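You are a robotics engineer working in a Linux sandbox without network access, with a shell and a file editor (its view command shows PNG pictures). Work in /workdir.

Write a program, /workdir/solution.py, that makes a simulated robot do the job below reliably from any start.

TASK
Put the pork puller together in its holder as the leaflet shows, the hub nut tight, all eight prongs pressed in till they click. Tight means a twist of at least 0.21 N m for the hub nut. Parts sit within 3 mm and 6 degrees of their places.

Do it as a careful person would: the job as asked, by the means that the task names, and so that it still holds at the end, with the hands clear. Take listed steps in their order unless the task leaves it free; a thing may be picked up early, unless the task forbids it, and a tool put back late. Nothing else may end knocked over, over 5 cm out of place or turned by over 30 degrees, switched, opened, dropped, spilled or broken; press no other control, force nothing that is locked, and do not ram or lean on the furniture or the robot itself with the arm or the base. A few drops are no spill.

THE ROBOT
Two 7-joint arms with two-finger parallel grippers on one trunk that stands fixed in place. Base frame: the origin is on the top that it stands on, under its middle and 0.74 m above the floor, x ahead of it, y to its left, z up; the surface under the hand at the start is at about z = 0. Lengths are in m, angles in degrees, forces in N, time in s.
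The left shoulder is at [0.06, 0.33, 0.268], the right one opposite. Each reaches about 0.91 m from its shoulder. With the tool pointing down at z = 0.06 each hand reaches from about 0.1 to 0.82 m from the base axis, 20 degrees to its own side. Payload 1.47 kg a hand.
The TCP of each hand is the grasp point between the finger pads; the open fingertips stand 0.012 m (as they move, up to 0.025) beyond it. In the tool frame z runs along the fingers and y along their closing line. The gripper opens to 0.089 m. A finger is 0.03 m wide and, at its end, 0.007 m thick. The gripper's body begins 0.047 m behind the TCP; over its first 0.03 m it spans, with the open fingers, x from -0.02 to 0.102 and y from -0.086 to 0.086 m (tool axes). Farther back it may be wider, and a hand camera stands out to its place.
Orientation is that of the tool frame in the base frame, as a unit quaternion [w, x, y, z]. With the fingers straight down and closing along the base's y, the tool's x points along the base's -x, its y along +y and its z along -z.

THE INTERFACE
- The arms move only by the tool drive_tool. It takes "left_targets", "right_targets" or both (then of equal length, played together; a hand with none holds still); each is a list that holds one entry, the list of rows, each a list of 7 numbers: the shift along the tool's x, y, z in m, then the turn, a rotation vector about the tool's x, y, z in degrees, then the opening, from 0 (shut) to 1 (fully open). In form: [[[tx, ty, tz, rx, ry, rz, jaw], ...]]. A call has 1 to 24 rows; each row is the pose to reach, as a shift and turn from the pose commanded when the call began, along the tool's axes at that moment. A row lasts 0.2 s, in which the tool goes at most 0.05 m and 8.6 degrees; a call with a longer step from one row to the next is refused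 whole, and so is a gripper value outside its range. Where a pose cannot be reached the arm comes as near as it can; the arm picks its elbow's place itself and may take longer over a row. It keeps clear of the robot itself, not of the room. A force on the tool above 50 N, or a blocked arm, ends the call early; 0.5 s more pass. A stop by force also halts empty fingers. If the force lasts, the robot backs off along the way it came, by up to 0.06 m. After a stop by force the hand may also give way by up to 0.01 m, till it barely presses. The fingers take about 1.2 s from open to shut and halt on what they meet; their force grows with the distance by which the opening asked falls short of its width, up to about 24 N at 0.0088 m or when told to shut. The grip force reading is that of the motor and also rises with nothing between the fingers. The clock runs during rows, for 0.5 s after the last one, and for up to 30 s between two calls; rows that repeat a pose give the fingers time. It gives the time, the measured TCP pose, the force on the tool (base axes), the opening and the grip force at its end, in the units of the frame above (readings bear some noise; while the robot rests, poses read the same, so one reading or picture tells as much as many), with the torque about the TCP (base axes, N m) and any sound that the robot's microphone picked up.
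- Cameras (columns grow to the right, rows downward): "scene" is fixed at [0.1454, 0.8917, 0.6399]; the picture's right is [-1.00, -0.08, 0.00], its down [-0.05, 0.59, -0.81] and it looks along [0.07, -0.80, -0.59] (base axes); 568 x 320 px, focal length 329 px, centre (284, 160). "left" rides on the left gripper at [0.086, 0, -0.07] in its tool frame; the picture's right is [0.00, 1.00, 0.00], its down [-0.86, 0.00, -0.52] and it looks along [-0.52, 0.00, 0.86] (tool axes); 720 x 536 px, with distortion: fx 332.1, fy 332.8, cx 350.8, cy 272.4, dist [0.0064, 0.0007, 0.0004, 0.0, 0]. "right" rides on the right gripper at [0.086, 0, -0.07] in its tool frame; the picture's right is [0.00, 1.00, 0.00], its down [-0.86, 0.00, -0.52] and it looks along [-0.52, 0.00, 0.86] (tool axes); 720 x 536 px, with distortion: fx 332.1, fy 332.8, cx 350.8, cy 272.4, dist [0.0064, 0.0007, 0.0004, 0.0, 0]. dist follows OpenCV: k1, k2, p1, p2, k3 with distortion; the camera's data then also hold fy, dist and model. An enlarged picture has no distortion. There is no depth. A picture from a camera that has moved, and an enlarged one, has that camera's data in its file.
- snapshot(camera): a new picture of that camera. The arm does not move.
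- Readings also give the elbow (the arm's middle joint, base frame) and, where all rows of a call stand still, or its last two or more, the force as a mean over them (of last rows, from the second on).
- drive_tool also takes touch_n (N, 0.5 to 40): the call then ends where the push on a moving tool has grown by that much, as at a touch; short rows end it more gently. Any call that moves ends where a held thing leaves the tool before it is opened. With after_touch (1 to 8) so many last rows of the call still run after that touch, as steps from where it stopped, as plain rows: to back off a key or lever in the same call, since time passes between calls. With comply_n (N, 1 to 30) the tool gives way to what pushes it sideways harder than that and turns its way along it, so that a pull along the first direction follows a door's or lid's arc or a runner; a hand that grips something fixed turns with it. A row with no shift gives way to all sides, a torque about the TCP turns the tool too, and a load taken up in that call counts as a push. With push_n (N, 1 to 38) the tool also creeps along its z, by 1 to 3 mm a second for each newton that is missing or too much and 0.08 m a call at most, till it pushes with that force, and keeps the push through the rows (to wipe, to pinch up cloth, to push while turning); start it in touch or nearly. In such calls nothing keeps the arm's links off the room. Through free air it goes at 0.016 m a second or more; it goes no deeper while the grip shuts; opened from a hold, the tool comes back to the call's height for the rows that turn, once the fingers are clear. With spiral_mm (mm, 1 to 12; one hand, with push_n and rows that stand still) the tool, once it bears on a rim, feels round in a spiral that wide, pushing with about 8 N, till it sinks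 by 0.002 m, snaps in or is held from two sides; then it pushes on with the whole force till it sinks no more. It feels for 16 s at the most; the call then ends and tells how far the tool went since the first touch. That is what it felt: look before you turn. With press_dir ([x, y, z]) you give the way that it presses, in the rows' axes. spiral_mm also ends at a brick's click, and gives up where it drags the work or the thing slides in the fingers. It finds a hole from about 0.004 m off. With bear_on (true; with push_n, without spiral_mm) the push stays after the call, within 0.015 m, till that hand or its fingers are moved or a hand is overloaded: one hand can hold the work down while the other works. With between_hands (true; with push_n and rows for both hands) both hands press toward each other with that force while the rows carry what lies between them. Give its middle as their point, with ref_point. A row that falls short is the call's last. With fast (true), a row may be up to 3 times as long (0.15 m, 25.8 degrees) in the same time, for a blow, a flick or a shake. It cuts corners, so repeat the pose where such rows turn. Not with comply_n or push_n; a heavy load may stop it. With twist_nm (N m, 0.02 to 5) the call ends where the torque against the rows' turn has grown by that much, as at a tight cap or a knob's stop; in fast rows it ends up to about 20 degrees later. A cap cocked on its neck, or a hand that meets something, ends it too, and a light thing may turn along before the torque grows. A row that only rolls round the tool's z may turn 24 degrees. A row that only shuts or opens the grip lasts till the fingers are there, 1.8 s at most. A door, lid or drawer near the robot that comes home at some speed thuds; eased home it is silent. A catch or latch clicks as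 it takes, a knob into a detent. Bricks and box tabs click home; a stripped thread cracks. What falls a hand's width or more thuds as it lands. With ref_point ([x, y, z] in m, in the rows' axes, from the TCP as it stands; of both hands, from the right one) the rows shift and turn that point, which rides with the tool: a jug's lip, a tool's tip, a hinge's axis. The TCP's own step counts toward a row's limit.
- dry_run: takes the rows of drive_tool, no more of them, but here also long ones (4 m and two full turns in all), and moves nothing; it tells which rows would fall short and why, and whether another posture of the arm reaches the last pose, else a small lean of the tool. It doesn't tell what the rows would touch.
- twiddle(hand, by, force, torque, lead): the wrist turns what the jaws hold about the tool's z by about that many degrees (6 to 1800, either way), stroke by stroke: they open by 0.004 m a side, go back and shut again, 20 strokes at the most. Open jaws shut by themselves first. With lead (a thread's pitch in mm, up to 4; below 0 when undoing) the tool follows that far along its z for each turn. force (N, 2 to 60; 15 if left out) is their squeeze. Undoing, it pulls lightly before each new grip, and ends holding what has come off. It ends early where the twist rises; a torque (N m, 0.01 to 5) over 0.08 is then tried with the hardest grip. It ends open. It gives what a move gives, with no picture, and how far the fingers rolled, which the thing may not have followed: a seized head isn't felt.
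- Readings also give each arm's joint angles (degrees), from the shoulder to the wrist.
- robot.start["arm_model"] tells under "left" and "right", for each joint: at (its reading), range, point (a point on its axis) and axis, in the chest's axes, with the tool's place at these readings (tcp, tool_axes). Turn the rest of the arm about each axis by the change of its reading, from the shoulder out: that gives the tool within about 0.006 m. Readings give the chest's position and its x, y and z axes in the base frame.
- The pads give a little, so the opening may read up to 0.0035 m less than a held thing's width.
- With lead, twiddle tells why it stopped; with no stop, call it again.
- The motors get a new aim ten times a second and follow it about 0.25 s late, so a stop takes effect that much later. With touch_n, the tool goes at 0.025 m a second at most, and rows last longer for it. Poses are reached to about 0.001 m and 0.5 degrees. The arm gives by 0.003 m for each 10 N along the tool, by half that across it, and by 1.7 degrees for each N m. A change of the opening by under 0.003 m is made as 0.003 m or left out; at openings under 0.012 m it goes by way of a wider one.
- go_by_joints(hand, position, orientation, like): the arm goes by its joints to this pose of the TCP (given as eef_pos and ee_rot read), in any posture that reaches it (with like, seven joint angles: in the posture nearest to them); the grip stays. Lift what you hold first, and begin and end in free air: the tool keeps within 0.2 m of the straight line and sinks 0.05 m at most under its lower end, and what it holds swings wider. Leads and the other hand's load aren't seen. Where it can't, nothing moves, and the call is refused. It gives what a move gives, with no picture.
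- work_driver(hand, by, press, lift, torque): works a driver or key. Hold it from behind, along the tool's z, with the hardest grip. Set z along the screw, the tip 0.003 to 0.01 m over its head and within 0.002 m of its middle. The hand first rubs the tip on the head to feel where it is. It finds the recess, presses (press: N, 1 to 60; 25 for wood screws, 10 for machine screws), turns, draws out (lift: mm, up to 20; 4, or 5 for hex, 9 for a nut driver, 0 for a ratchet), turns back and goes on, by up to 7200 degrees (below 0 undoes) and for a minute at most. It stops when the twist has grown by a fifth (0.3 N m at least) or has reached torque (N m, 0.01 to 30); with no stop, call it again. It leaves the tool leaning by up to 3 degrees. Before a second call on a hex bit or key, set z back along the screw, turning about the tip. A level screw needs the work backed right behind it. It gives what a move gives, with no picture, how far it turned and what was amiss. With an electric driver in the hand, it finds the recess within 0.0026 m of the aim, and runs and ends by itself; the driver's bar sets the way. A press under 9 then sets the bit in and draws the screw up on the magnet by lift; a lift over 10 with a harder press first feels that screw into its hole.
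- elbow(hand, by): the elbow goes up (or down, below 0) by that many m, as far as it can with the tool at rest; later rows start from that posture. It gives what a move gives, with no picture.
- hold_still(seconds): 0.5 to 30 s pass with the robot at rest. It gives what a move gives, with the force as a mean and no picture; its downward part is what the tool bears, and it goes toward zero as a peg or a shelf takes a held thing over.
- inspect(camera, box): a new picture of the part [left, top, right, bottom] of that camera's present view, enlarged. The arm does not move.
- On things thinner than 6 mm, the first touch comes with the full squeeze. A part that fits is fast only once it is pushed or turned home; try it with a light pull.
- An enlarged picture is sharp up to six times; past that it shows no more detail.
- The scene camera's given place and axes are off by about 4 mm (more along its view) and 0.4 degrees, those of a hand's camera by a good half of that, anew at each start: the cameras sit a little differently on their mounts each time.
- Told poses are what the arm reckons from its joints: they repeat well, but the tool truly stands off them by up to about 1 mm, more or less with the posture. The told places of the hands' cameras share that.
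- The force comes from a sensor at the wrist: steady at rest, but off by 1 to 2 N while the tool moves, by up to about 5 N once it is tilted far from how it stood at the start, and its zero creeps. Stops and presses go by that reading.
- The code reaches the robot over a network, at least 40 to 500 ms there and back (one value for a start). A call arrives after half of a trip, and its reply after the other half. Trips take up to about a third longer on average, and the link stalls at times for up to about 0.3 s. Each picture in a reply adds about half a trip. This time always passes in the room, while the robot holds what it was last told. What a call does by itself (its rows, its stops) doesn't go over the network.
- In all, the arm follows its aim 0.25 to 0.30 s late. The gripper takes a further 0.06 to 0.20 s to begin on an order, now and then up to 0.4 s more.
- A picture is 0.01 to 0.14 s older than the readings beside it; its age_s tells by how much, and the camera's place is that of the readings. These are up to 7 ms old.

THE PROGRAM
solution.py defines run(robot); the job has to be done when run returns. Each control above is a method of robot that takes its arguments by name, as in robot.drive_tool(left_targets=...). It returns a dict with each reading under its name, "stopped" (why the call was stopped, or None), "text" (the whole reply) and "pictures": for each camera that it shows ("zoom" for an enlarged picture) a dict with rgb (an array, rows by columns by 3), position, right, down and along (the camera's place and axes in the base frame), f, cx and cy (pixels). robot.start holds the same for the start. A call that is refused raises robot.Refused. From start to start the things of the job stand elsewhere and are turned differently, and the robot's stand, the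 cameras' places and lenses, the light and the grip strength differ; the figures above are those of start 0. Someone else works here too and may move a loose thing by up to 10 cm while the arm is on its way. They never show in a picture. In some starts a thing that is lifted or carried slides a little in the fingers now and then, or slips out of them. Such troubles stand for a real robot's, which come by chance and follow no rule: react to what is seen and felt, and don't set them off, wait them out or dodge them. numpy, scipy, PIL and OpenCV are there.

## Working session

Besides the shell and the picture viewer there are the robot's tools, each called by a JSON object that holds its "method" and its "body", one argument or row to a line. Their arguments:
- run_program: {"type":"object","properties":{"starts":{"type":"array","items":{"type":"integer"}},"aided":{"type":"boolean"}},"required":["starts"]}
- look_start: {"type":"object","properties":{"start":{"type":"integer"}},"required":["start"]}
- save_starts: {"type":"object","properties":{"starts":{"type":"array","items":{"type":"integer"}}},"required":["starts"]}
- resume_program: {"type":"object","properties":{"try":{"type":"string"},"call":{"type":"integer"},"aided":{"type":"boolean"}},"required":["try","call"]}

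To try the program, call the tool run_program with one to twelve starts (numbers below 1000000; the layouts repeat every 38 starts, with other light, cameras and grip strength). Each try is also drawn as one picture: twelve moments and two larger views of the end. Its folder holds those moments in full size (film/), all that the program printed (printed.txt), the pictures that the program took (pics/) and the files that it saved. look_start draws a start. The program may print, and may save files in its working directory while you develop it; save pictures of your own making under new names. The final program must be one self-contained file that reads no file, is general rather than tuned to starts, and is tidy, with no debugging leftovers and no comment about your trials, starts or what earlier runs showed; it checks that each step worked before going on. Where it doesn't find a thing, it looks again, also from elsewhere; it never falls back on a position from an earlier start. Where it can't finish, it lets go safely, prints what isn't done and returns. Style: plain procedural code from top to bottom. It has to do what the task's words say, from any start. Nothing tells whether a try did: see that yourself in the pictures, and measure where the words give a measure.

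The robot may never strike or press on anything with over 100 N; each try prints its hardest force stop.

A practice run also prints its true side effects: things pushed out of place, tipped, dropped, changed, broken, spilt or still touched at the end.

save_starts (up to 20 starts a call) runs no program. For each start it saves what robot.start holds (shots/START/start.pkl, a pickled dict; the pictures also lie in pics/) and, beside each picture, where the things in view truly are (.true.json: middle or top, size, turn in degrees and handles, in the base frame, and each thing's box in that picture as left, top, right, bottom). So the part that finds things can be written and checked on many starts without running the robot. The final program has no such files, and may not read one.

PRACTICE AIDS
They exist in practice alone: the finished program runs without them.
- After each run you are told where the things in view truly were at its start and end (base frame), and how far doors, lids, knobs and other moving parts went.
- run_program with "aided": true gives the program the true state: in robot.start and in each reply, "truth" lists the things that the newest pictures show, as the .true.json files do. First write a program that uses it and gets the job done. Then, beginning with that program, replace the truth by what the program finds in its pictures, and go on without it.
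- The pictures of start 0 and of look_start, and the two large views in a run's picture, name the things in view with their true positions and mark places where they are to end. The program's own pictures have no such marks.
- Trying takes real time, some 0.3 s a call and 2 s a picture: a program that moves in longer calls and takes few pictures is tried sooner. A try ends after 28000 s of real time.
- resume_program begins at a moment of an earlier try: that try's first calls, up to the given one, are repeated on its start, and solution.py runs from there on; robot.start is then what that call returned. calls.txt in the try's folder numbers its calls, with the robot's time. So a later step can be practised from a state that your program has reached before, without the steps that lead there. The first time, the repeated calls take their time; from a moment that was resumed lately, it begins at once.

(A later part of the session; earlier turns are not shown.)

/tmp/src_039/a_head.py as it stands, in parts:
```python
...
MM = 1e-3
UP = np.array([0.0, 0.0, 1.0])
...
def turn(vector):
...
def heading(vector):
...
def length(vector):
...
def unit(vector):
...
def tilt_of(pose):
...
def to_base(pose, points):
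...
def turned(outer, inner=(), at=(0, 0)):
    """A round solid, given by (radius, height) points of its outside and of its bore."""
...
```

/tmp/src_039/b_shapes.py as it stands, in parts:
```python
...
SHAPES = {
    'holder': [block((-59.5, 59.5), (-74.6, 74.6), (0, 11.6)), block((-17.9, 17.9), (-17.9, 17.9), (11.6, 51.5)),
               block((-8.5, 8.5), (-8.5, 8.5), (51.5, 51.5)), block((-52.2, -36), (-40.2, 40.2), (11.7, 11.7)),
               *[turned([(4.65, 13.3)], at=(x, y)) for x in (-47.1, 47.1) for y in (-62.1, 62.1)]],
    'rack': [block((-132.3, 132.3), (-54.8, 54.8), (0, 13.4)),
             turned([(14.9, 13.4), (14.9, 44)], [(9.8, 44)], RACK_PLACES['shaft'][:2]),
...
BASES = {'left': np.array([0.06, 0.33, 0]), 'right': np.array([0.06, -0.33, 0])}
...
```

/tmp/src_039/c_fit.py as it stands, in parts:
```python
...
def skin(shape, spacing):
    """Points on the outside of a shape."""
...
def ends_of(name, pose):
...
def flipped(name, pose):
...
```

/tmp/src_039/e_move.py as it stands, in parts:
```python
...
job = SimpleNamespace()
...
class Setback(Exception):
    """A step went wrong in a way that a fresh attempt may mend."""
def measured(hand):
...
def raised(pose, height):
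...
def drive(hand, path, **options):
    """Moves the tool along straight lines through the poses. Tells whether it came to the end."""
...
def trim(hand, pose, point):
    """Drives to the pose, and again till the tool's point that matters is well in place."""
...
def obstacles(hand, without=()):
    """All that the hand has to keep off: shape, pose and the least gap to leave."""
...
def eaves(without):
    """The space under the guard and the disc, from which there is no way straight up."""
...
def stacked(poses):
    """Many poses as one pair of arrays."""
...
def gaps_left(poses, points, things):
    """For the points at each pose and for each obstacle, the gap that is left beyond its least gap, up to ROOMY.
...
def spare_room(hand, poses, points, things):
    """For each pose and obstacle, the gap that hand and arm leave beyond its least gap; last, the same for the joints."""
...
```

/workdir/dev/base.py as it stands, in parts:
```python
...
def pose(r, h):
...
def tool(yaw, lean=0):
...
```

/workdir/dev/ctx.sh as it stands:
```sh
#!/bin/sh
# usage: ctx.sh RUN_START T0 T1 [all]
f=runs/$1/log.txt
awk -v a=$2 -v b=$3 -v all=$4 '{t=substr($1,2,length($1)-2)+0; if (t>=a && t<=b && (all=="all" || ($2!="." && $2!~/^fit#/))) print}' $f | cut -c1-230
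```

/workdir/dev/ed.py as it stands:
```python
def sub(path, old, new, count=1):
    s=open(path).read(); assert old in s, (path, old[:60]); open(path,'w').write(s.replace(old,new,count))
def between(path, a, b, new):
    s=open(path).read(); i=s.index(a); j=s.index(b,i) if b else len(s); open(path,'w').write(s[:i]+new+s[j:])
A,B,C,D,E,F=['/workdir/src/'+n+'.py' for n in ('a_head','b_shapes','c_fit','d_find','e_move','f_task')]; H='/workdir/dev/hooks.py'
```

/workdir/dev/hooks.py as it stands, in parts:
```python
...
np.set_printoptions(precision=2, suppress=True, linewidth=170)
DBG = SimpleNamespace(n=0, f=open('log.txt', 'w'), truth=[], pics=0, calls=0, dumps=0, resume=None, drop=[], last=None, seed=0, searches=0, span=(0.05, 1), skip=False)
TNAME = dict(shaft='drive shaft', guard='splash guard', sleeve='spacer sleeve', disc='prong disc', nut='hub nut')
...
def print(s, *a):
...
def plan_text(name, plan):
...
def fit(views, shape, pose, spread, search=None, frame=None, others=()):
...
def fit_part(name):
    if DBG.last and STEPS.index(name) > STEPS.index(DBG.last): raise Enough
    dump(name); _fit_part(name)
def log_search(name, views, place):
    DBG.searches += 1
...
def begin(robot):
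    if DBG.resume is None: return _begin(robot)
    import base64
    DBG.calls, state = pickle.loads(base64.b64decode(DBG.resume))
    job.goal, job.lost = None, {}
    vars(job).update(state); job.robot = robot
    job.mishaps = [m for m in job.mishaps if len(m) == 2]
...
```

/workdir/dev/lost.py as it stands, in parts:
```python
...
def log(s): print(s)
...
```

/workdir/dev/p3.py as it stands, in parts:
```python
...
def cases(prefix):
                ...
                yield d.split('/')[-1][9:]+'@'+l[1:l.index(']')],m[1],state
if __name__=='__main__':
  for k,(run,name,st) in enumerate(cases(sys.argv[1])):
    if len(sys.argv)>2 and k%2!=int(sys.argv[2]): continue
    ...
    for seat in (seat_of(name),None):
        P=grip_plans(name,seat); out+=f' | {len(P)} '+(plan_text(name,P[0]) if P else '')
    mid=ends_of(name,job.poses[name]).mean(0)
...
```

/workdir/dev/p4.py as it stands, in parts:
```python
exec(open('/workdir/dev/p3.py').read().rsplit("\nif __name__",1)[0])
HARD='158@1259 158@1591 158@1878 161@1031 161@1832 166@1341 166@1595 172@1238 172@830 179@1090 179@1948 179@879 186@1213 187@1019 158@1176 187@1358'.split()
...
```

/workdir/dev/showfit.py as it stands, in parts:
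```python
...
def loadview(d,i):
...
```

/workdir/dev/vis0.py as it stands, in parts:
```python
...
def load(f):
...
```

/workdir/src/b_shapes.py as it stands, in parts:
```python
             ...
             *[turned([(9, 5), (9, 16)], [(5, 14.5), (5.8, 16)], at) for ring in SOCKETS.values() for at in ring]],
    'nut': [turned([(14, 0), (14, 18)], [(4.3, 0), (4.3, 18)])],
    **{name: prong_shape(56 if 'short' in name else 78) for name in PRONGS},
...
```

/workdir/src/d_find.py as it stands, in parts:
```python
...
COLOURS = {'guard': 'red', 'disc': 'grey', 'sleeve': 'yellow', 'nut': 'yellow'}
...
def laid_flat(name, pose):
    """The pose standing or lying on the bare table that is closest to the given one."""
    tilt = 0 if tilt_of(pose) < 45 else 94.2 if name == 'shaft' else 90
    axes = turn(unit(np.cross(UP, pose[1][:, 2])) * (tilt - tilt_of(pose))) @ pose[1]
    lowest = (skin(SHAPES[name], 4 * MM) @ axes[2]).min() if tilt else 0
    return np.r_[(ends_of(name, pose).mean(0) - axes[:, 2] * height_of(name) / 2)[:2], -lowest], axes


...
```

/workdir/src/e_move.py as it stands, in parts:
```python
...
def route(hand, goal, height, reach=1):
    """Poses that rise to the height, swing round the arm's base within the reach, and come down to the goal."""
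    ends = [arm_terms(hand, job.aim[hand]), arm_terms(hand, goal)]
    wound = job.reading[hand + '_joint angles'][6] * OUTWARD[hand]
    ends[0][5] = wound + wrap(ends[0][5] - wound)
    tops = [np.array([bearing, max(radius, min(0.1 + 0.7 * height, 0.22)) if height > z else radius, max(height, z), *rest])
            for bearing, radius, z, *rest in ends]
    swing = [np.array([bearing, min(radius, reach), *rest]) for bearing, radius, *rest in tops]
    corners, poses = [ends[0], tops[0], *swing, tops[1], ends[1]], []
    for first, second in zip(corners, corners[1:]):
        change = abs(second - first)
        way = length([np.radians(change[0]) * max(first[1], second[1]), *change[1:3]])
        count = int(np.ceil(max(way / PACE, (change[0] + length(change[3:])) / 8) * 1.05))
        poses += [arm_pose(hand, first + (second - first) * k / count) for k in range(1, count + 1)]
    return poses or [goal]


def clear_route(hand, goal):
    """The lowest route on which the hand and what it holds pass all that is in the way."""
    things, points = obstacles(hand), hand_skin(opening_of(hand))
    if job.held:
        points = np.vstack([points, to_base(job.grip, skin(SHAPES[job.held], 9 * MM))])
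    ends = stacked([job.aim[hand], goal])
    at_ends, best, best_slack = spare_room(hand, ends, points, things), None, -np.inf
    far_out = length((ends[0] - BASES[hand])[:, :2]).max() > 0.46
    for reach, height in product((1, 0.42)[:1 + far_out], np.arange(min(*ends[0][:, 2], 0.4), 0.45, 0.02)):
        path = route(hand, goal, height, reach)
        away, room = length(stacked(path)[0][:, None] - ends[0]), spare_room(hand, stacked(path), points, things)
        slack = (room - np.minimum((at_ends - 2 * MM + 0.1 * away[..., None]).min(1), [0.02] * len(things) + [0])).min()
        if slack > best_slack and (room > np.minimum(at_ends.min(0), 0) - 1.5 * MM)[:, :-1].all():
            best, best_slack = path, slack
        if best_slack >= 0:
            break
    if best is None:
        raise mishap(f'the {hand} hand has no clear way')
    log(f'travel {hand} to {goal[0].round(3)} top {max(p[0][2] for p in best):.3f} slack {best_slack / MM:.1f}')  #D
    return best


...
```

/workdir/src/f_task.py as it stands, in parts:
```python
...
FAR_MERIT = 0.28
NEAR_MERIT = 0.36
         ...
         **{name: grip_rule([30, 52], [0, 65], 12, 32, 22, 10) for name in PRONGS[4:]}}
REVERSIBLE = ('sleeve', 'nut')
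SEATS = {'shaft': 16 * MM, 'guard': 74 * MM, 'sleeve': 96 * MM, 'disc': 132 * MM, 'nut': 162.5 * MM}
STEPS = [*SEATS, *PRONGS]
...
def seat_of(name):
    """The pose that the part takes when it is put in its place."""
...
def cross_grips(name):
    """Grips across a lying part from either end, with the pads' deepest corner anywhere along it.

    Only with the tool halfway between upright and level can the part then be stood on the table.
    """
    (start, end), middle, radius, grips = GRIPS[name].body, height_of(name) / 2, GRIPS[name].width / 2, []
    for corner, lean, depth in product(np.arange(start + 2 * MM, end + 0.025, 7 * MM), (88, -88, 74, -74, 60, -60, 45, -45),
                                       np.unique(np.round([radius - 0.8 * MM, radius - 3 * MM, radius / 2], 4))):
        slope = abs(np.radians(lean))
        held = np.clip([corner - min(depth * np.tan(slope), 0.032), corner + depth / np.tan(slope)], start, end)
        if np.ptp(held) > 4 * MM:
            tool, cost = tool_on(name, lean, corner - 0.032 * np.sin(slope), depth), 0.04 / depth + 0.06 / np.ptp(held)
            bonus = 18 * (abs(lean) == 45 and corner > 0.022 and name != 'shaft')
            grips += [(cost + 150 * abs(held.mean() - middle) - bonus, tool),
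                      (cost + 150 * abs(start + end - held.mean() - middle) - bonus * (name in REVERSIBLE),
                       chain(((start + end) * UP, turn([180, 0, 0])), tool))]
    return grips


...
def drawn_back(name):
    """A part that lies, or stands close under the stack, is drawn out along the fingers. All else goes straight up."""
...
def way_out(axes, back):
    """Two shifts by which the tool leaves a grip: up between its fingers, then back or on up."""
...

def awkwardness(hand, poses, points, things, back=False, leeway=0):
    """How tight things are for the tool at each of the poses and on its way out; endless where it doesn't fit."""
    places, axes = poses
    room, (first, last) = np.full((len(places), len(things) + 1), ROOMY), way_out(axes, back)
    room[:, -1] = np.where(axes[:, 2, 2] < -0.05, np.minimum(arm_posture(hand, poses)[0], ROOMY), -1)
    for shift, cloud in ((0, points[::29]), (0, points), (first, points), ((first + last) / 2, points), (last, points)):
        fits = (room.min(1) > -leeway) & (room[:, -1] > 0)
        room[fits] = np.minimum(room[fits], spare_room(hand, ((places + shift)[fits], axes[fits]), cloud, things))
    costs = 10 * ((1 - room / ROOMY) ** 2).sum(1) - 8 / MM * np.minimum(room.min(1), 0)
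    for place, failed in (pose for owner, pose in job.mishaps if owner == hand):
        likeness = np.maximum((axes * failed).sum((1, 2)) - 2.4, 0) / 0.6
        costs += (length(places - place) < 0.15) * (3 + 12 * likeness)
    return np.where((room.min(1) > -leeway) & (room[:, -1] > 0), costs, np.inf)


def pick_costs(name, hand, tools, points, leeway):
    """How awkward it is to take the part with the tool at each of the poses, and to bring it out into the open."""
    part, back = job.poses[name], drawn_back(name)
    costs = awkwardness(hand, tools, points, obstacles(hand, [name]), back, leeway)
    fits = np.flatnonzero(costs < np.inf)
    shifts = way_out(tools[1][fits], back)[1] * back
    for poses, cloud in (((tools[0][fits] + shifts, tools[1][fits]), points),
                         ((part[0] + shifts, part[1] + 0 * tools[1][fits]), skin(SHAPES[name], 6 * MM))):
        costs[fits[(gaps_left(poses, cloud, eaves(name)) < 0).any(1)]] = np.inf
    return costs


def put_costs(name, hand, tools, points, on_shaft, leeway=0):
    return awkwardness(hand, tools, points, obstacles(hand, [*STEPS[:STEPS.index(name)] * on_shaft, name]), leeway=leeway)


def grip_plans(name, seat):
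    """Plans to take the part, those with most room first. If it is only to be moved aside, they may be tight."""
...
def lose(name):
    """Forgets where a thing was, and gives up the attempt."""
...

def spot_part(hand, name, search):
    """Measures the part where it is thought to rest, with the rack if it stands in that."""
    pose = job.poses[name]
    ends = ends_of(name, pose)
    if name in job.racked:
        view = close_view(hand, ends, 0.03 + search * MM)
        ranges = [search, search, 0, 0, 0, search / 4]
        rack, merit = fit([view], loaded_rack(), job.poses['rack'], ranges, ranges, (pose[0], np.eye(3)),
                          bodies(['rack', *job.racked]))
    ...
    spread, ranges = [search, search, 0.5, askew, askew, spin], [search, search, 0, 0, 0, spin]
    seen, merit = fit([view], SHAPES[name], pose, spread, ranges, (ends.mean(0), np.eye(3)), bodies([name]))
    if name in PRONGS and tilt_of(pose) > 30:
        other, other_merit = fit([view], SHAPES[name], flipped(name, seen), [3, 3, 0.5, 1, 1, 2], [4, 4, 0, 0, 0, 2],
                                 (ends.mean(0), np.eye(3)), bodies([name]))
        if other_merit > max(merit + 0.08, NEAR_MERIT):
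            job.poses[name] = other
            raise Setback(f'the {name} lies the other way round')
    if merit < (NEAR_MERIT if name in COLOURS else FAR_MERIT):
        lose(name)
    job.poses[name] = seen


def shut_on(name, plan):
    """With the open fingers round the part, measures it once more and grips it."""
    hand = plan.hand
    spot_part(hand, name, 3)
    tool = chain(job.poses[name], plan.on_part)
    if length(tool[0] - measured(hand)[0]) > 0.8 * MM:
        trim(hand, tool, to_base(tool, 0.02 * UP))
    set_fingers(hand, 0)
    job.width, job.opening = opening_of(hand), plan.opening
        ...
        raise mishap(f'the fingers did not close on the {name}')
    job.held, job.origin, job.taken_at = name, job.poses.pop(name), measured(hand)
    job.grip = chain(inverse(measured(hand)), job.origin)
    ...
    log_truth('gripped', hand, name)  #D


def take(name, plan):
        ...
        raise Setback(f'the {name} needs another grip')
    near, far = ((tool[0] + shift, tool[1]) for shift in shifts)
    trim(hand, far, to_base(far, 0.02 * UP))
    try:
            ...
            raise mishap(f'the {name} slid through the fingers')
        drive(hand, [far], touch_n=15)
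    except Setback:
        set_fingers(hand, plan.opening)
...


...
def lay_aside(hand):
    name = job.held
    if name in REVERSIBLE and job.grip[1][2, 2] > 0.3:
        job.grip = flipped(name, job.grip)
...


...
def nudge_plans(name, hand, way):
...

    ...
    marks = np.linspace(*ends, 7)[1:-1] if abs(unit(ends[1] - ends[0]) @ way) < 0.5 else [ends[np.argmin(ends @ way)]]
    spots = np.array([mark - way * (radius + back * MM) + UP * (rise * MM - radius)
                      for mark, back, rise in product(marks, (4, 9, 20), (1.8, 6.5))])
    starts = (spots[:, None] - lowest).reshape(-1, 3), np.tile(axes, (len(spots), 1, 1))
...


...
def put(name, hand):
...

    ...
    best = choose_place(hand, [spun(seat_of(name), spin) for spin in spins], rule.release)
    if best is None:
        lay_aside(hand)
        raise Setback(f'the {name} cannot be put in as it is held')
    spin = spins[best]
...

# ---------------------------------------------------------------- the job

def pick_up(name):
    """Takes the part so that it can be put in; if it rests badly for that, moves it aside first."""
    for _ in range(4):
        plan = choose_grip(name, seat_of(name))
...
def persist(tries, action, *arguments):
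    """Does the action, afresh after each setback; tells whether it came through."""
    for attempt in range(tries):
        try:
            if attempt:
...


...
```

View /workdir/dev/m0.png

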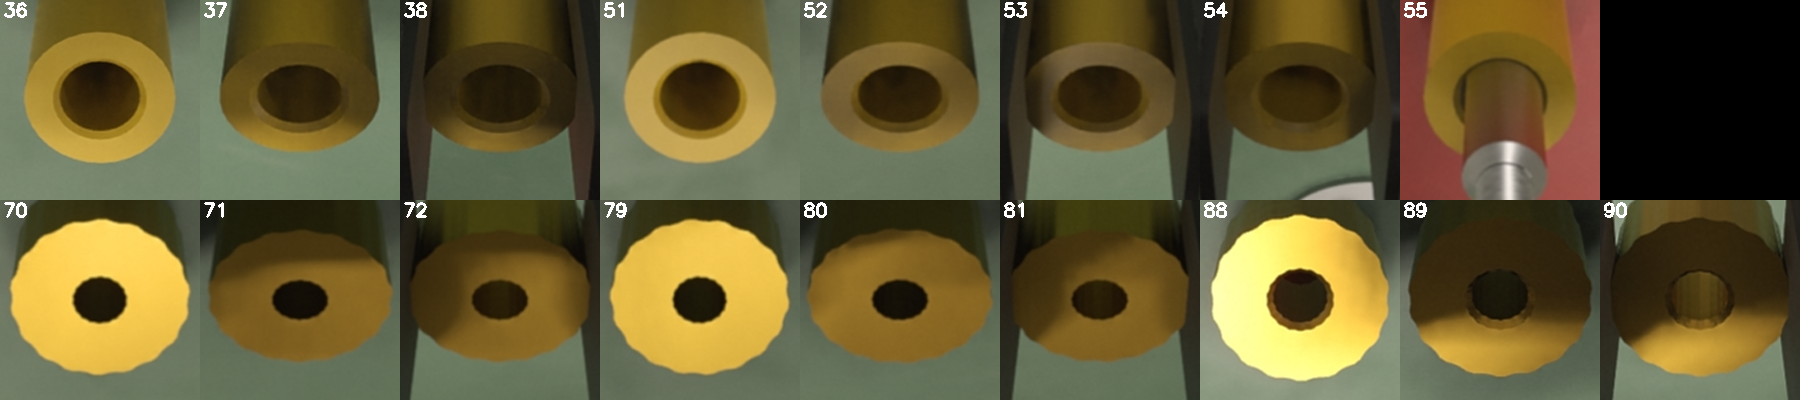

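```bash
cd /workdir && cat > /tmp/mouth.py <<'EOF'
exec(open('/workdir/dev/lost.py').read())
import re
res={True:[],False:[]}
for d in sorted(glob.glob('/workdir/runs/03[2-9]*')):
    seen=set()
    if not os.path.exists(d+'/log.txt'): continue
    for t,n,v in re.findall(r'\[(\d+)\]    fit#(\d+) v(\d+) nut',open(d+'/log.txt').read()):
        if v in seen: continue
        seen.add(v); F=pickle.load(open(f'{d}/fit{int(n):03d}.pkl','rb')); pose,q=F['result']
        if tilt_of(pose)>20 or q<0.36 or (pose[0][2]>0.02 and not ('039_start200' in d and int(v)<100)): continue
        V=loadview(d,int(v)); up='039_start200' in d and int(v)>=88
        res[up].append([fit([V],[turned([(r,18)])],pose,[s,s,s,0,0,0])[1] for r,s in ((5.25,0.1),(5.25,0.25),(5.4,0.1),(4.2,0.25))]+[int(v)])
np.set_printoptions(precision=2,suppress=True)
print(len(res[False]),np.percentile(res[False],[0,5,50,95,99,100],axis=0)); print(np.array(res[True]))
EOF
sed -i '1a import os' /tmp/mouth.py; python3 /tmp/mouth.py
```

```text
102 [[  0.     0.     0.     0.    17.  ]
 [  0.     0.     0.     0.61  18.95]
 [  0.01   0.01   0.01   0.61  38.  ]
 [  0.05   0.05   0.06   0.63  95.9 ]
 [  0.09   0.07   0.08   0.63 130.93]
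 [  0.1    0.11   0.1    0.63 132.  ]]
[[ 0.68  0.68  0.69  0.37 88.  ]
 [ 0.4   0.4   0.41  0.11 89.  ]
 [ 0.53  0.5   0.49  0.   90.  ]
 [ 0.37  0.44  0.52  0.   91.  ]
 [ 0.3   0.41  0.3   0.   92.  ]
 [ 0.56  0.56  0.49  0.31 93.  ]
 [ 0.53  0.53  0.48  0.12 94.  ]
 [ 0.63  0.63  0.64  0.08 95.  ]
 [ 0.53  0.56  0.61  0.14 96.  ]
 [ 0.63  0.63  0.61  0.12 97.  ]
 [ 0.59  0.59  0.61  0.27 98.  ]
 [ 0.63  0.63  0.61  0.08 99.  ]]
```

```bash
cd /workdir && sh dev/ctx.sh 039_start197 255 312 all | grep -v "fit#.*guard\|stray\|lead" | cut -c1-200 | head -24; grep "=== " runs/039_start197/log.txt | head -5
```

```text
[255]       . l n6 (423.1 120.6 369.4 y-29.8 t179.8) err [-0.64  0.64 -0.6 ] [-0.22  0.06  0.2 ] F[-0.1  0.3  0.1] o88.7 J[ 44 -11 -13 105  -2  85   2] 
[255] search02 guard round [ -9.28 174.     0.  ] views [27, 28, 29] truth [(array([ -8., 173.,  11.]), 0, -25.0)]
[255]    truth found guard: mine-true [-1.13  1.03  0.  ] yaw -0.0/-25.0 tilt 0.0/0
[255] plan guard seat cost 29.3 left w32 o56 lean 40 at 20 tilt 40 no 23 of 38
[278] travel left to [-0.    0.17  0.11] top 0.359 slack -12.8
[284]       . l n24 (5.7 158.4 119.6 y-16.2 t141.6) err [-0.07 -0.53  0.26] [ 0.03 -0.02  0.37] F[ 0.6  0.4 -0.3] o56.0 J[ 64 -39   3 172  34  74  33] 
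[285]       . l n1 (-0.0 171.5 108.8 y-15.1 t139.9) err [ 0.23 -0.11 -0.11] [-0.07  0.13 -0.02] F[-0.4  0.5 -0.5] o56.0 J[ 65 -37   3 173  34  74  33] 
[287]       . l n1 (-0.9 171.1 107.5 y-15.1 t139.9) err [-0.02  0.43 -0.59] [-0.07  0.13 -0.02] F[-0.2  0.1 -0.1] o56.0 J[ 65 -36   3 173  34  73  33] 
[291]       . l n3 (-1.0 170.3 38.3 y-14.9 t140.2) err [-0.12 -0.37  0.21] [ 0.21 -0.27 -0.13] F[-0.2  0.1  0.3] o56.0 J[ 68 -15   5 174  44  54  21] 
[294]    truth gripped guard: mine-true [-1.81 -0.01 -0.87] yaw -0.0/-25.0 tilt 0.0/0
[296]       . l n1 (-0.8 170.5 78.2 y-15.0 t139.9) err [ 0.08 -0.17  0.11] [-0.03  0.13  0.09] F[ 0.   0.6 -0.8] o31.7 J[ 65 -29   4 174  37  65  28] 
[299]       . l n1 (-0.5 171.0 107.7 y-15.1 t139.9) err [ 0.38  0.33 -0.39] [-0.17  0.15  0.02] F[-0.3  0.3 -1.2] o31.7 J[ 65 -37   2 173  34  73  33] 
[299]    slide [0.19 0.26 0.52] [ 0.02 -0.04  0.  ] q0.76
[299] SETBACK the left hand has no clear way
[304]       . l n2 (-0.7 171.0 168.1 y-15.1 t139.9) err [-0.2  0.   0.4] [0. 0. 0.] F[ 0.1  0.1 -1.3] o31.7 J[ 63 -47   1 168  30  87  40] 
[304] === guard state04 call 156
[304]    slide [-0.14  0.25 -0.55] [-0.04  0.02 -0.  ] q0.73
[304] SETBACK the left hand has no clear way
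[310]       . l n2 (-0.8 170.1 227.7 y-15.1 t139.9) err [-0.1 -0.9 -0.4] [0. 0. 0.] F[-0.1  0.4 -1.1] o31.1 J[ 64 -51   0 160  29  98  45] 
[310] === guard state05 call 159
[310]    slide [ 0.36 -0.32  0.25] [ 0.04 -0.03  0.  ] q0.74
[310] SETBACK the left hand has no clear way
[116] === shaft state01 call 61
[172] === guard state02 call 89
[211] === guard state03 call 105
[304] === guard state04 call 156
[310] === guard state05 call 159
```

```bash
cd /workdir && python3 - <<'EOF'
exec(open('dev/ed.py').read())
# nut direction
sub(B,"'nut': [turned([(14, 0), (14, 18)], [(4.3, 0), (4.3, 18)])],","'nut': [turned([(14, 0), (14, 18)], [(5.25, 0), (4.3, 1), (4.3, 18)])],")
sub(F,"REVERSIBLE = ('sleeve', 'nut')\n","")
sub(F,"- bonus * (name in REVERSIBLE),","- bonus * (name == 'sleeve'),")
sub(F,"if name in REVERSIBLE and job.grip[1][2, 2] > 0.3:","if name == 'sleeve' and job.grip[1][2, 2] > 0.3:")
sub(F,'''    if merit < (NEAR_MERIT if name in COLOURS else FAR_MERIT):
        lose(name)
    job.poses[name] = seen
''','''    if merit < (NEAR_MERIT if name in COLOURS else FAR_MERIT):
        lose(name)
    job.poses[name] = seen
    if name == 'nut' and tilt_of(seen) < 30 and shows_countersink(view, seen):
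        job.poses[name] = flipped(name, seen)
        raise Setback('the nut stands upside down')
''')
sub(F,'''def spot_part(hand, name, search):''','''def shows_countersink(view, pose):
    """The nut's thread starts only at the countersunk end of its bore, which belongs at the bottom."""
    return fit([view], [turned([(5.25, 18)])], pose, [0.25, 0.25, 0.25, 0, 0, 0])[1] > FAR_MERIT


def spot_part(hand, name, search):''')
sub(D,"axes = turn(unit(np.cross(UP, pose[1][:, 2])) * (tilt - tilt_of(pose))) @ pose[1]",
      "axes = turn(turn(UP * heading(pose[1][:, 2]))[:, 1] * (tilt - tilt_of(pose))) @ pose[1]")
# routes
sub(E,"max(radius, min(0.1 + 0.7 * height, 0.22)) if height > z","max(radius, min(0.1 + 0.7 * height, 0.22, reach)) if height > z")
sub(E,'''    far_out = length((ends[0] - BASES[hand])[:, :2]).max() > 0.46
    for reach, height in product((1, 0.42)[:1 + far_out], np.arange''','''    inner, outer = sorted(length((ends[0] - BASES[hand])[:, :2]).tolist())
    reaches = [1] + [0.42] * (outer > 0.46) + [inner] * (inner < 0.22)
    for reach, height in product(reaches, np.arange''')
sub(F,"job.held, job.origin, job.taken_at = name, job.poses.pop(name), measured(hand)","job.held, job.origin, job.taken_at, job.trips = name, job.poses.pop(name), measured(hand), 0")
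sub(F,'''    if best is None:
        lay_aside(hand)
        raise Setback(f'the {name} cannot be put in as it is held')''','''    job.trips += 1
    if best is None or job.trips > 3:
        lay_aside(hand)
        raise Setback(f'the {name} cannot be put in as it is held')''')
# out from under the stack
sub(F,'''def awkwardness(hand''','''def way_into_open(name):
    """The level shift that takes the lifted part out from under the stack."""
    points = to_base(raised(job.poses[name], 0.012), skin(SHAPES[name], 6 * MM))
    shifts = [(unit((points.mean(0) - job.poses['holder'][0]) * [1, 1, 0]) * step, np.eye(3)) for step in np.arange(0, 0.1, 0.005)]
    return shifts[(gaps_left(stacked(shifts), points, eaves(name)) > 3 * MM).all(1).argmax()][0]


def awkwardness(hand''')
between(F,'def pick_costs(','def put_costs(','''def pick_costs(name, hand, tools, points, leeway):
    """How awkward it is to take the part with the tool at each of the poses, and to bring it out into the open."""
    back, out, things = drawn_back(name), way_into_open(name), obstacles(hand, [name])
    costs = awkwardness(hand, tools, points, things, back, leeway)
    fits = np.flatnonzero(costs < np.inf)
    places, axes = tools[0][fits], tools[1][fits]
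    near, far = way_out(axes, back)
    blocked = (gaps_left((places + far * back, axes), points, eaves(name)) < 0).any(1)
    for shift in (near, far) if out.any() else ():
        blocked |= spare_room(hand, (places + shift + out, axes), points, things).min(1) < -leeway
    costs[fits[blocked]] = np.inf
    return costs


''')
sub(F,'''    near, far = ((tool[0] + shift, tool[1]) for shift in shifts)
    trim(''','''    (near, far), out = ((tool[0] + shift, tool[1]) for shift in shifts), way_into_open(name)
    trim(''')
sub(F,"        drive(hand, [far], touch_n=15)\n","        drive(hand, [(place + out, axes) for place, axes in [near] * bool(out.any()) + [far]], touch_n=15)\n")
sub(F,"+ UP * (rise * MM - radius)\n","+ UP * (rise * MM - radius * length(job.poses[name][1][:2, 2]))\n")
# patience
sub(F,'''    """Does the action, afresh after each setback; tells whether it came through."""
    for attempt in range(tries):
        try:''','''    """Does the action, afresh after each setback but not for ever; tells whether it came through."""
    deadline = job.reading['time_s'] + PATIENCE
    for attempt in range(tries):
        if job.reading['time_s'] > deadline:
            break
        try:''')
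sub(F,'''# ---------------------------------------------------------------- the job
''','''# ---------------------------------------------------------------- the job

PATIENCE = 1500

''')
sub(H,"    if DBG.last and STEPS.index(name) > STEPS.index(DBG.last): raise Enough\n","    if DBG.last and STEPS.index(name) > STEPS.index(DBG.last): raise Enough\n    if time.time() - DBG.t0 > DBG.limit: log('TIME LIMIT'); raise Enough\n")
sub(H,"span=(0.05, 1), skip=False)","span=(0.05, 1), skip=False, t0=time.time(), limit=2600, flip=False)")
sub(H,"job.goal, job.lost = None, {}\n","job.goal, job.lost, job.trips = None, {}, 0\n")
EOF
cat dev/res.sh; grep "=== " runs/039_start200/log.txt | head -12 | tr '\n' ' '; echo; grep "=== " runs/039_start207/log.txt | head -9 | tr '\n' ' '
cat > /tmp/t1.py <<'EOF'
exec(open('/workdir/dev/p3.py').read().split("if __name__=='__main__':\n  for")[0])
for run,name,st in cases('039'):
    vars(job).update(st); t=time.time(); out=''
    if run.startswith('207') and int(run.split('@')[1])>700: continue
    for seat in (seat_of(name),None):
        P=grip_plans(name,seat); out+=f' | {len(P)} '+(plan_text(name,P[0]) if P else '')
    mid=ends_of(name,job.poses[name]).mean(0)
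    if name!='disc': print(run,name[:3],(mid/MM).astype(int),f't{tilt_of(job.poses[name]):.0f} r{length((mid-job.poses["holder"][0])[:2])/MM:.0f} out{length(way_into_open(name))/MM:.0f}',out.replace('cost ',''),flush=True)
    else: print(run,name[:3],f'r{length((mid-job.poses["holder"][0])[:2])/MM:.0f} out{length(way_into_open(name))/MM:.0f}',out.replace('cost ',''),flush=True)
EOF
python3 /tmp/t1.py | grep -v "out0 .*| [0-9]*[1-9][0-9]* .*| " | cut -c1-170
```

```text
# sh dev/res.sh RUNPREFIX STATENO [extra.py]
cd /workdir; sh dev/build.sh
python3 - "$@" <<'PY'
import sys,glob,pickle,base64
f=glob.glob(f'runs/{sys.argv[1]}*/state{int(sys.argv[2]):02d}.pkl')[0]; b=open(f,'rb').read()
open('solution.py','a').write(f"\nDBG.resume = {base64.b64encode(b)!r}\n"+(open(sys.argv[3]).read() if len(sys.argv)>3 else ''))
print(f,'call',pickle.loads(b)[0])
PY
[90] === shaft state01 call 60 [136] === guard state02 call 90 [164] === guard state03 call 109 [245] === sleeve state04 call 146 [275] === sleeve state05 call 168 [373] === disc state06 call 224 [404] === disc state07 call 242 [520] === nut state08 call 279 [552] === nut state09 call 298 [606] === nut state10 call 333 [1359] === nut state11 call 443 [2045] === nut state12 call 514 
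[104] === shaft state01 call 61 [141] === guard state02 call 82 [173] === guard state03 call 102 [262] === sleeve state04 call 139 [294] === sleeve state05 call 161 [422] === disc state06 call 229 [457] === disc state07 call 247 [555] === disc state08 call 269 [668] === disc state09 call 295 194@515 sle [ 289 -185   91] t103 r68 out0  | 0  | 831 1.3 right w24 o44 lean 135 at 10 tilt 35
194@595 sle [373 -42  12] t90 r233 out0  | 0  | 1928 8.8 left w24 o44 lean -135 at 24 tilt 45
194@789 dis r143 out10  | 96 2.0 right w28 o37 lean -0 at 11 tilt 10 | 100 2.3 right w28 o37 lean -0 at 11 tilt 10
195@317 sle [ 298 -228   89] t90 r37 out0  | 0  | 0 
195@386 sle [ 280 -196   88] t91 r55 out0  | 0  | 16 29.7 right w24 o44 lean -74 at 36 tilt 17
195@458 sle [ 211 -107   12] t90 r154 out0  | 0  | 1062 15.4 right w24 o44 lean -74 at 15 tilt 16
207@321 sle [284  14  10] t90 r137 out0  | 0  | 334 30.4 left w36 o56 lean -90 at 18 tilt 0
207@506 dis r146 out10  | 44 3.6 left w28 o37 lean -0 at 11 tilt 5 | 46 3.5 left w28 o37 lean -0 at 11 tilt 5
207@605 dis r145 out10  | 44 3.5 left w28 o37 lean -0 at 11 tilt 5 | 48 3.4 left w28 o37 lean -0 at 11 tilt 5
211@362 sle [189 486  12] t90 r250 out0  | 0  | 417 -1.0 left w24 o44 lean -45 at 12 tilt 45
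211@504 dis r152 out5  | 36 2.3 left w28 o37 lean 0 at 11 tilt 5 | 40 2.4 left w28 o37 lean 0 at 11 tilt 5Traceback (most recent call last):
  File "/tmp/t1.py", line 2, in <module>
    for run,name,st in cases('039'):
                       ~~~~~^^^^^^^
  File "<string>", line 18, in cases
TypeError: unsupported format string passed to NoneType.__format__
```

```bash
cd /workdir; ls; wc -l src/*.py dev/hooks.py; cat dev/build.sh dev/res.sh; ls runs | tail -30
```

```text
dev
pics
runs
shots
solution.py
src
start0
    88 src/a_head.py
    54 src/b_shapes.py
   273 src/c_fit.py
   290 src/d_find.py
   341 src/e_move.py
  1014 src/f_task.py
   118 dev/hooks.py
  2178 total
cd /workdir
if [ "$1" = final ]; then cat src/*.py | grep -v '#D$' > solution.py; else cat src/*.py dev/hooks.py > solution.py; fi
python3 -c "import ast;ast.parse(open('solution.py').read())"
# sh dev/res.sh RUNPREFIX STATENO [extra.py]
cd /workdir; sh dev/build.sh
python3 - "$@" <<'PY'
import sys,glob,pickle,base64
f=glob.glob(f'runs/{sys.argv[1]}*/state{int(sys.argv[2]):02d}.pkl')[0]; b=open(f,'rb').read()
open('solution.py','a').write(f"\nDBG.resume = {base64.b64encode(b)!r}\n"+(open(sys.argv[3]).read() if len(sys.argv)>3 else ''))
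print(f,'call',pickle.loads(b)[0])
PY
035_start135
035_start136
035_start142
035_start143
035_start147
036_start119
036_start136
036_start142
037_start153
037_start155
037_start158
037_start161
037_start166
037_start172
037_start179
037_start182
037_start186
037_start187
038_start179
038_start186
039_start190
039_start194
039_start195
039_start197
039_start200
039_start202
039_start207
039_start211
039_start219
039_start226
```

```bash
cd /workdir; cat src/a_head.py src/b_shapes.py
```

```text
"""Assembles the pork puller in its holder: shaft, guard, sleeve, disc, nut, short and long prongs.

The hand cameras find the parts by colour and measure them by fitting the outlines of their shapes.
A pose is a pair (position, axes); shapes are written in mm, everything else is in m and degrees.
"""
from itertools import product
from types import SimpleNamespace

import cv2
import numpy as np
from scipy.optimize import least_squares
from scipy.spatial.transform import Rotation

MM = 1e-3
UP = np.array([0.0, 0.0, 1.0])


# ---------------------------------------------------------------- geometry

def turn(vector):
    return Rotation.from_rotvec(vector, degrees=True).as_matrix()


def turn_of(axes):
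    return Rotation.from_matrix(axes).as_rotvec(degrees=True)


def wrap(angle, period=360):
    return (angle + period / 2) % period - period / 2


def heading(vector):
    return np.degrees(np.arctan2(vector[1], vector[0]))


def length(vector):
    return np.linalg.norm(vector, axis=-1)


def unit(vector):
    return vector / np.maximum(length(vector), 1e-9)[..., None]


def standing(x, y, z=0.0, yaw=0.0):
    return np.array([x, y, z], float), turn(UP * yaw)


def yaw_of(pose):
    return heading(pose[1][:, 0])


def tilt_of(pose):
    return np.degrees(np.arccos(np.clip(pose[1][2, 2], -1, 1)))


def to_base(pose, points):
    return np.asarray(points) @ pose[1].T + pose[0]


def to_local(pose, points):
    return (np.asarray(points) - pose[0]) @ pose[1]


def chain(first, second):
    return to_base(first, second[0]), first[1] @ second[1]


def inverse(pose):
    return -pose[0] @ pose[1], pose[1].T


# ---------------------------------------------------------------- shapes

def turned(outer, inner=(), at=(0, 0)):
    """A round solid, given by (radius, height) points of its outside and of its bore."""
    return dict(at=np.array([*at, 0]) * MM, outer=np.array(outer) * MM, inner=np.array(inner).reshape(-1, 2) * MM)


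def block(x, y, z):
    low, high = np.array([x, y, z]).T * MM
    return dict(low=low, high=high)


def set_at(shape, place):
    """The shape moved by so many mm."""
    return [{key: value + np.array(place) * MM if key in ('at', 'low', 'high') else value for key, value in solid.items()}
            for solid in shape]


def prong_shape(height):
    return [turned([(3.9, 0), (4.5, 0.6), (4.5, 10), (6, 10), (6, height - 14), (2.9, height - 0.9), (0, height)])]


def around(radius, angle):
    return radius * np.cos(np.radians(angle)), radius * np.sin(np.radians(angle))


SOCKETS = {'short': [around(39, 45 + 90 * k) for k in range(4)], 'long': [around(56, 90 * k) for k in range(4)]}
RACK_PLACES = {'shaft': (-102.5, 0, 14)}
RACK_PLACES.update({f'{kind} prong {k + 1}': (48.1 * k - 37.4, y, 15)
                    for kind, y in (('short', -30.1), ('long', 30.1)) for k in range(4)})
PRONGS = [name for name in RACK_PLACES if 'prong' in name]
SHAPES = {
    'holder': [block((-59.5, 59.5), (-74.6, 74.6), (0, 11.6)), block((-17.9, 17.9), (-17.9, 17.9), (11.6, 51.5)),
               block((-8.5, 8.5), (-8.5, 8.5), (51.5, 51.5)), block((-52.2, -36), (-40.2, 40.2), (11.7, 11.7)),
               *[turned([(4.65, 13.3)], at=(x, y)) for x in (-47.1, 47.1) for y in (-62.1, 62.1)]],
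    'rack': [block((-132.3, 132.3), (-54.8, 54.8), (0, 13.4)),
             turned([(14.9, 13.4), (14.9, 44)], [(9.8, 44)], RACK_PLACES['shaft'][:2]),
             *[turned([(9.4, 13.4), (9.4, 24.6)], at=RACK_PLACES[name][:2]) for name in PRONGS]],
    'leaflet': [block((-210, 210), (0, 0), (0, 320))],
    'shaft': [block((-6, 6), (-6, 6), (1.5, 44.5)),
              turned([(6, 44.5), (6, 50), (12, 50), (12, 58), (6, 58), (6, 137.8), (4, 140.5), (4, 154), (3, 156)])],
    'guard': [turned([(16, 3.3), (16, 22)], [(6.4, 22)]),
              turned([(78, 0), (78, 9.3)], [(6.4, 0), (6.4, 3.3), (75, 3.3), (75, 9.3)])],
    'sleeve': [turned([(12, 0), (12, 36)], [(7.4, 0), (6.4, 1), (6.4, 35), (7.4, 36)])],
    'disc': [turned([(68, 0), (68, 5), (14, 5), (14, 24)], [(6.4, 0), (6.4, 24)]),
             *[turned([(9, 5), (9, 16)], [(5, 14.5), (5.8, 16)], at) for ring in SOCKETS.values() for at in ring]],
    'nut': [turned([(14, 0), (14, 18)], [(5.25, 0), (4.3, 1), (4.3, 18)])],
    **{name: prong_shape(56 if 'short' in name else 78) for name in PRONGS},
}
LEAFLET_LEAN = turn([-33, 0, 0])
BASES = {'left': np.array([0.06, 0.33, 0]), 'right': np.array([0.06, -0.33, 0])}
ARM_BASE = [turned([(64, 0), (64, 12), (50, 12), (50, 170), (65, 170), (65, 340)])]
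IDLE_ARM = [turned([(135, 120), (135, 650)])]
MAST = [turned([(62, 0), (62, 150)]), block((-250, 10), (-45, 45), (0, 700))]
HAND_BODY = [block((-24, 29), (-55, 55), (-80, -47)), block((-39, 39), (-55, 55), (-160, -80)),
             block((-60, -39), (-22, 22), (-126, -83)), block((39, 73), (-6, 6), (-130, -92)),
             block((73, 102), (-15, 15), (-103, -66)), block((102, 112), (-15, 15), (-98, -73))]
TRUNK = [(MAST, standing(0, 0)), *[(ARM_BASE, standing(*base)) for base in BASES.values()]]


def fingertip(opening):
    """How far the fingertips stand beyond the TCP at this opening."""
    return 0.025 - 0.013 * ((opening - 0.015) / 0.074) ** 2


def finger_shape(opening, width=None):
    """The fingers at the opening, pads first; with a width, all the room that they take as they shut on it."""
    inner, gap, tip = np.array([(width or opening) / 2, opening / 2, fingertip(width or opening)]) / MM
    layers = ((16, 7.5, 46, 0), (9, 15, 46, 9), (15, 22, 72, 42), (9, 38, 72, 51), (8, 54, 92, 62))
    return [block((-half, half), sorted((side * inner, side * (gap + thick))), (tip - back, tip - front))
            for half, thick, back, front in layers for side in (-1, 1)]
```

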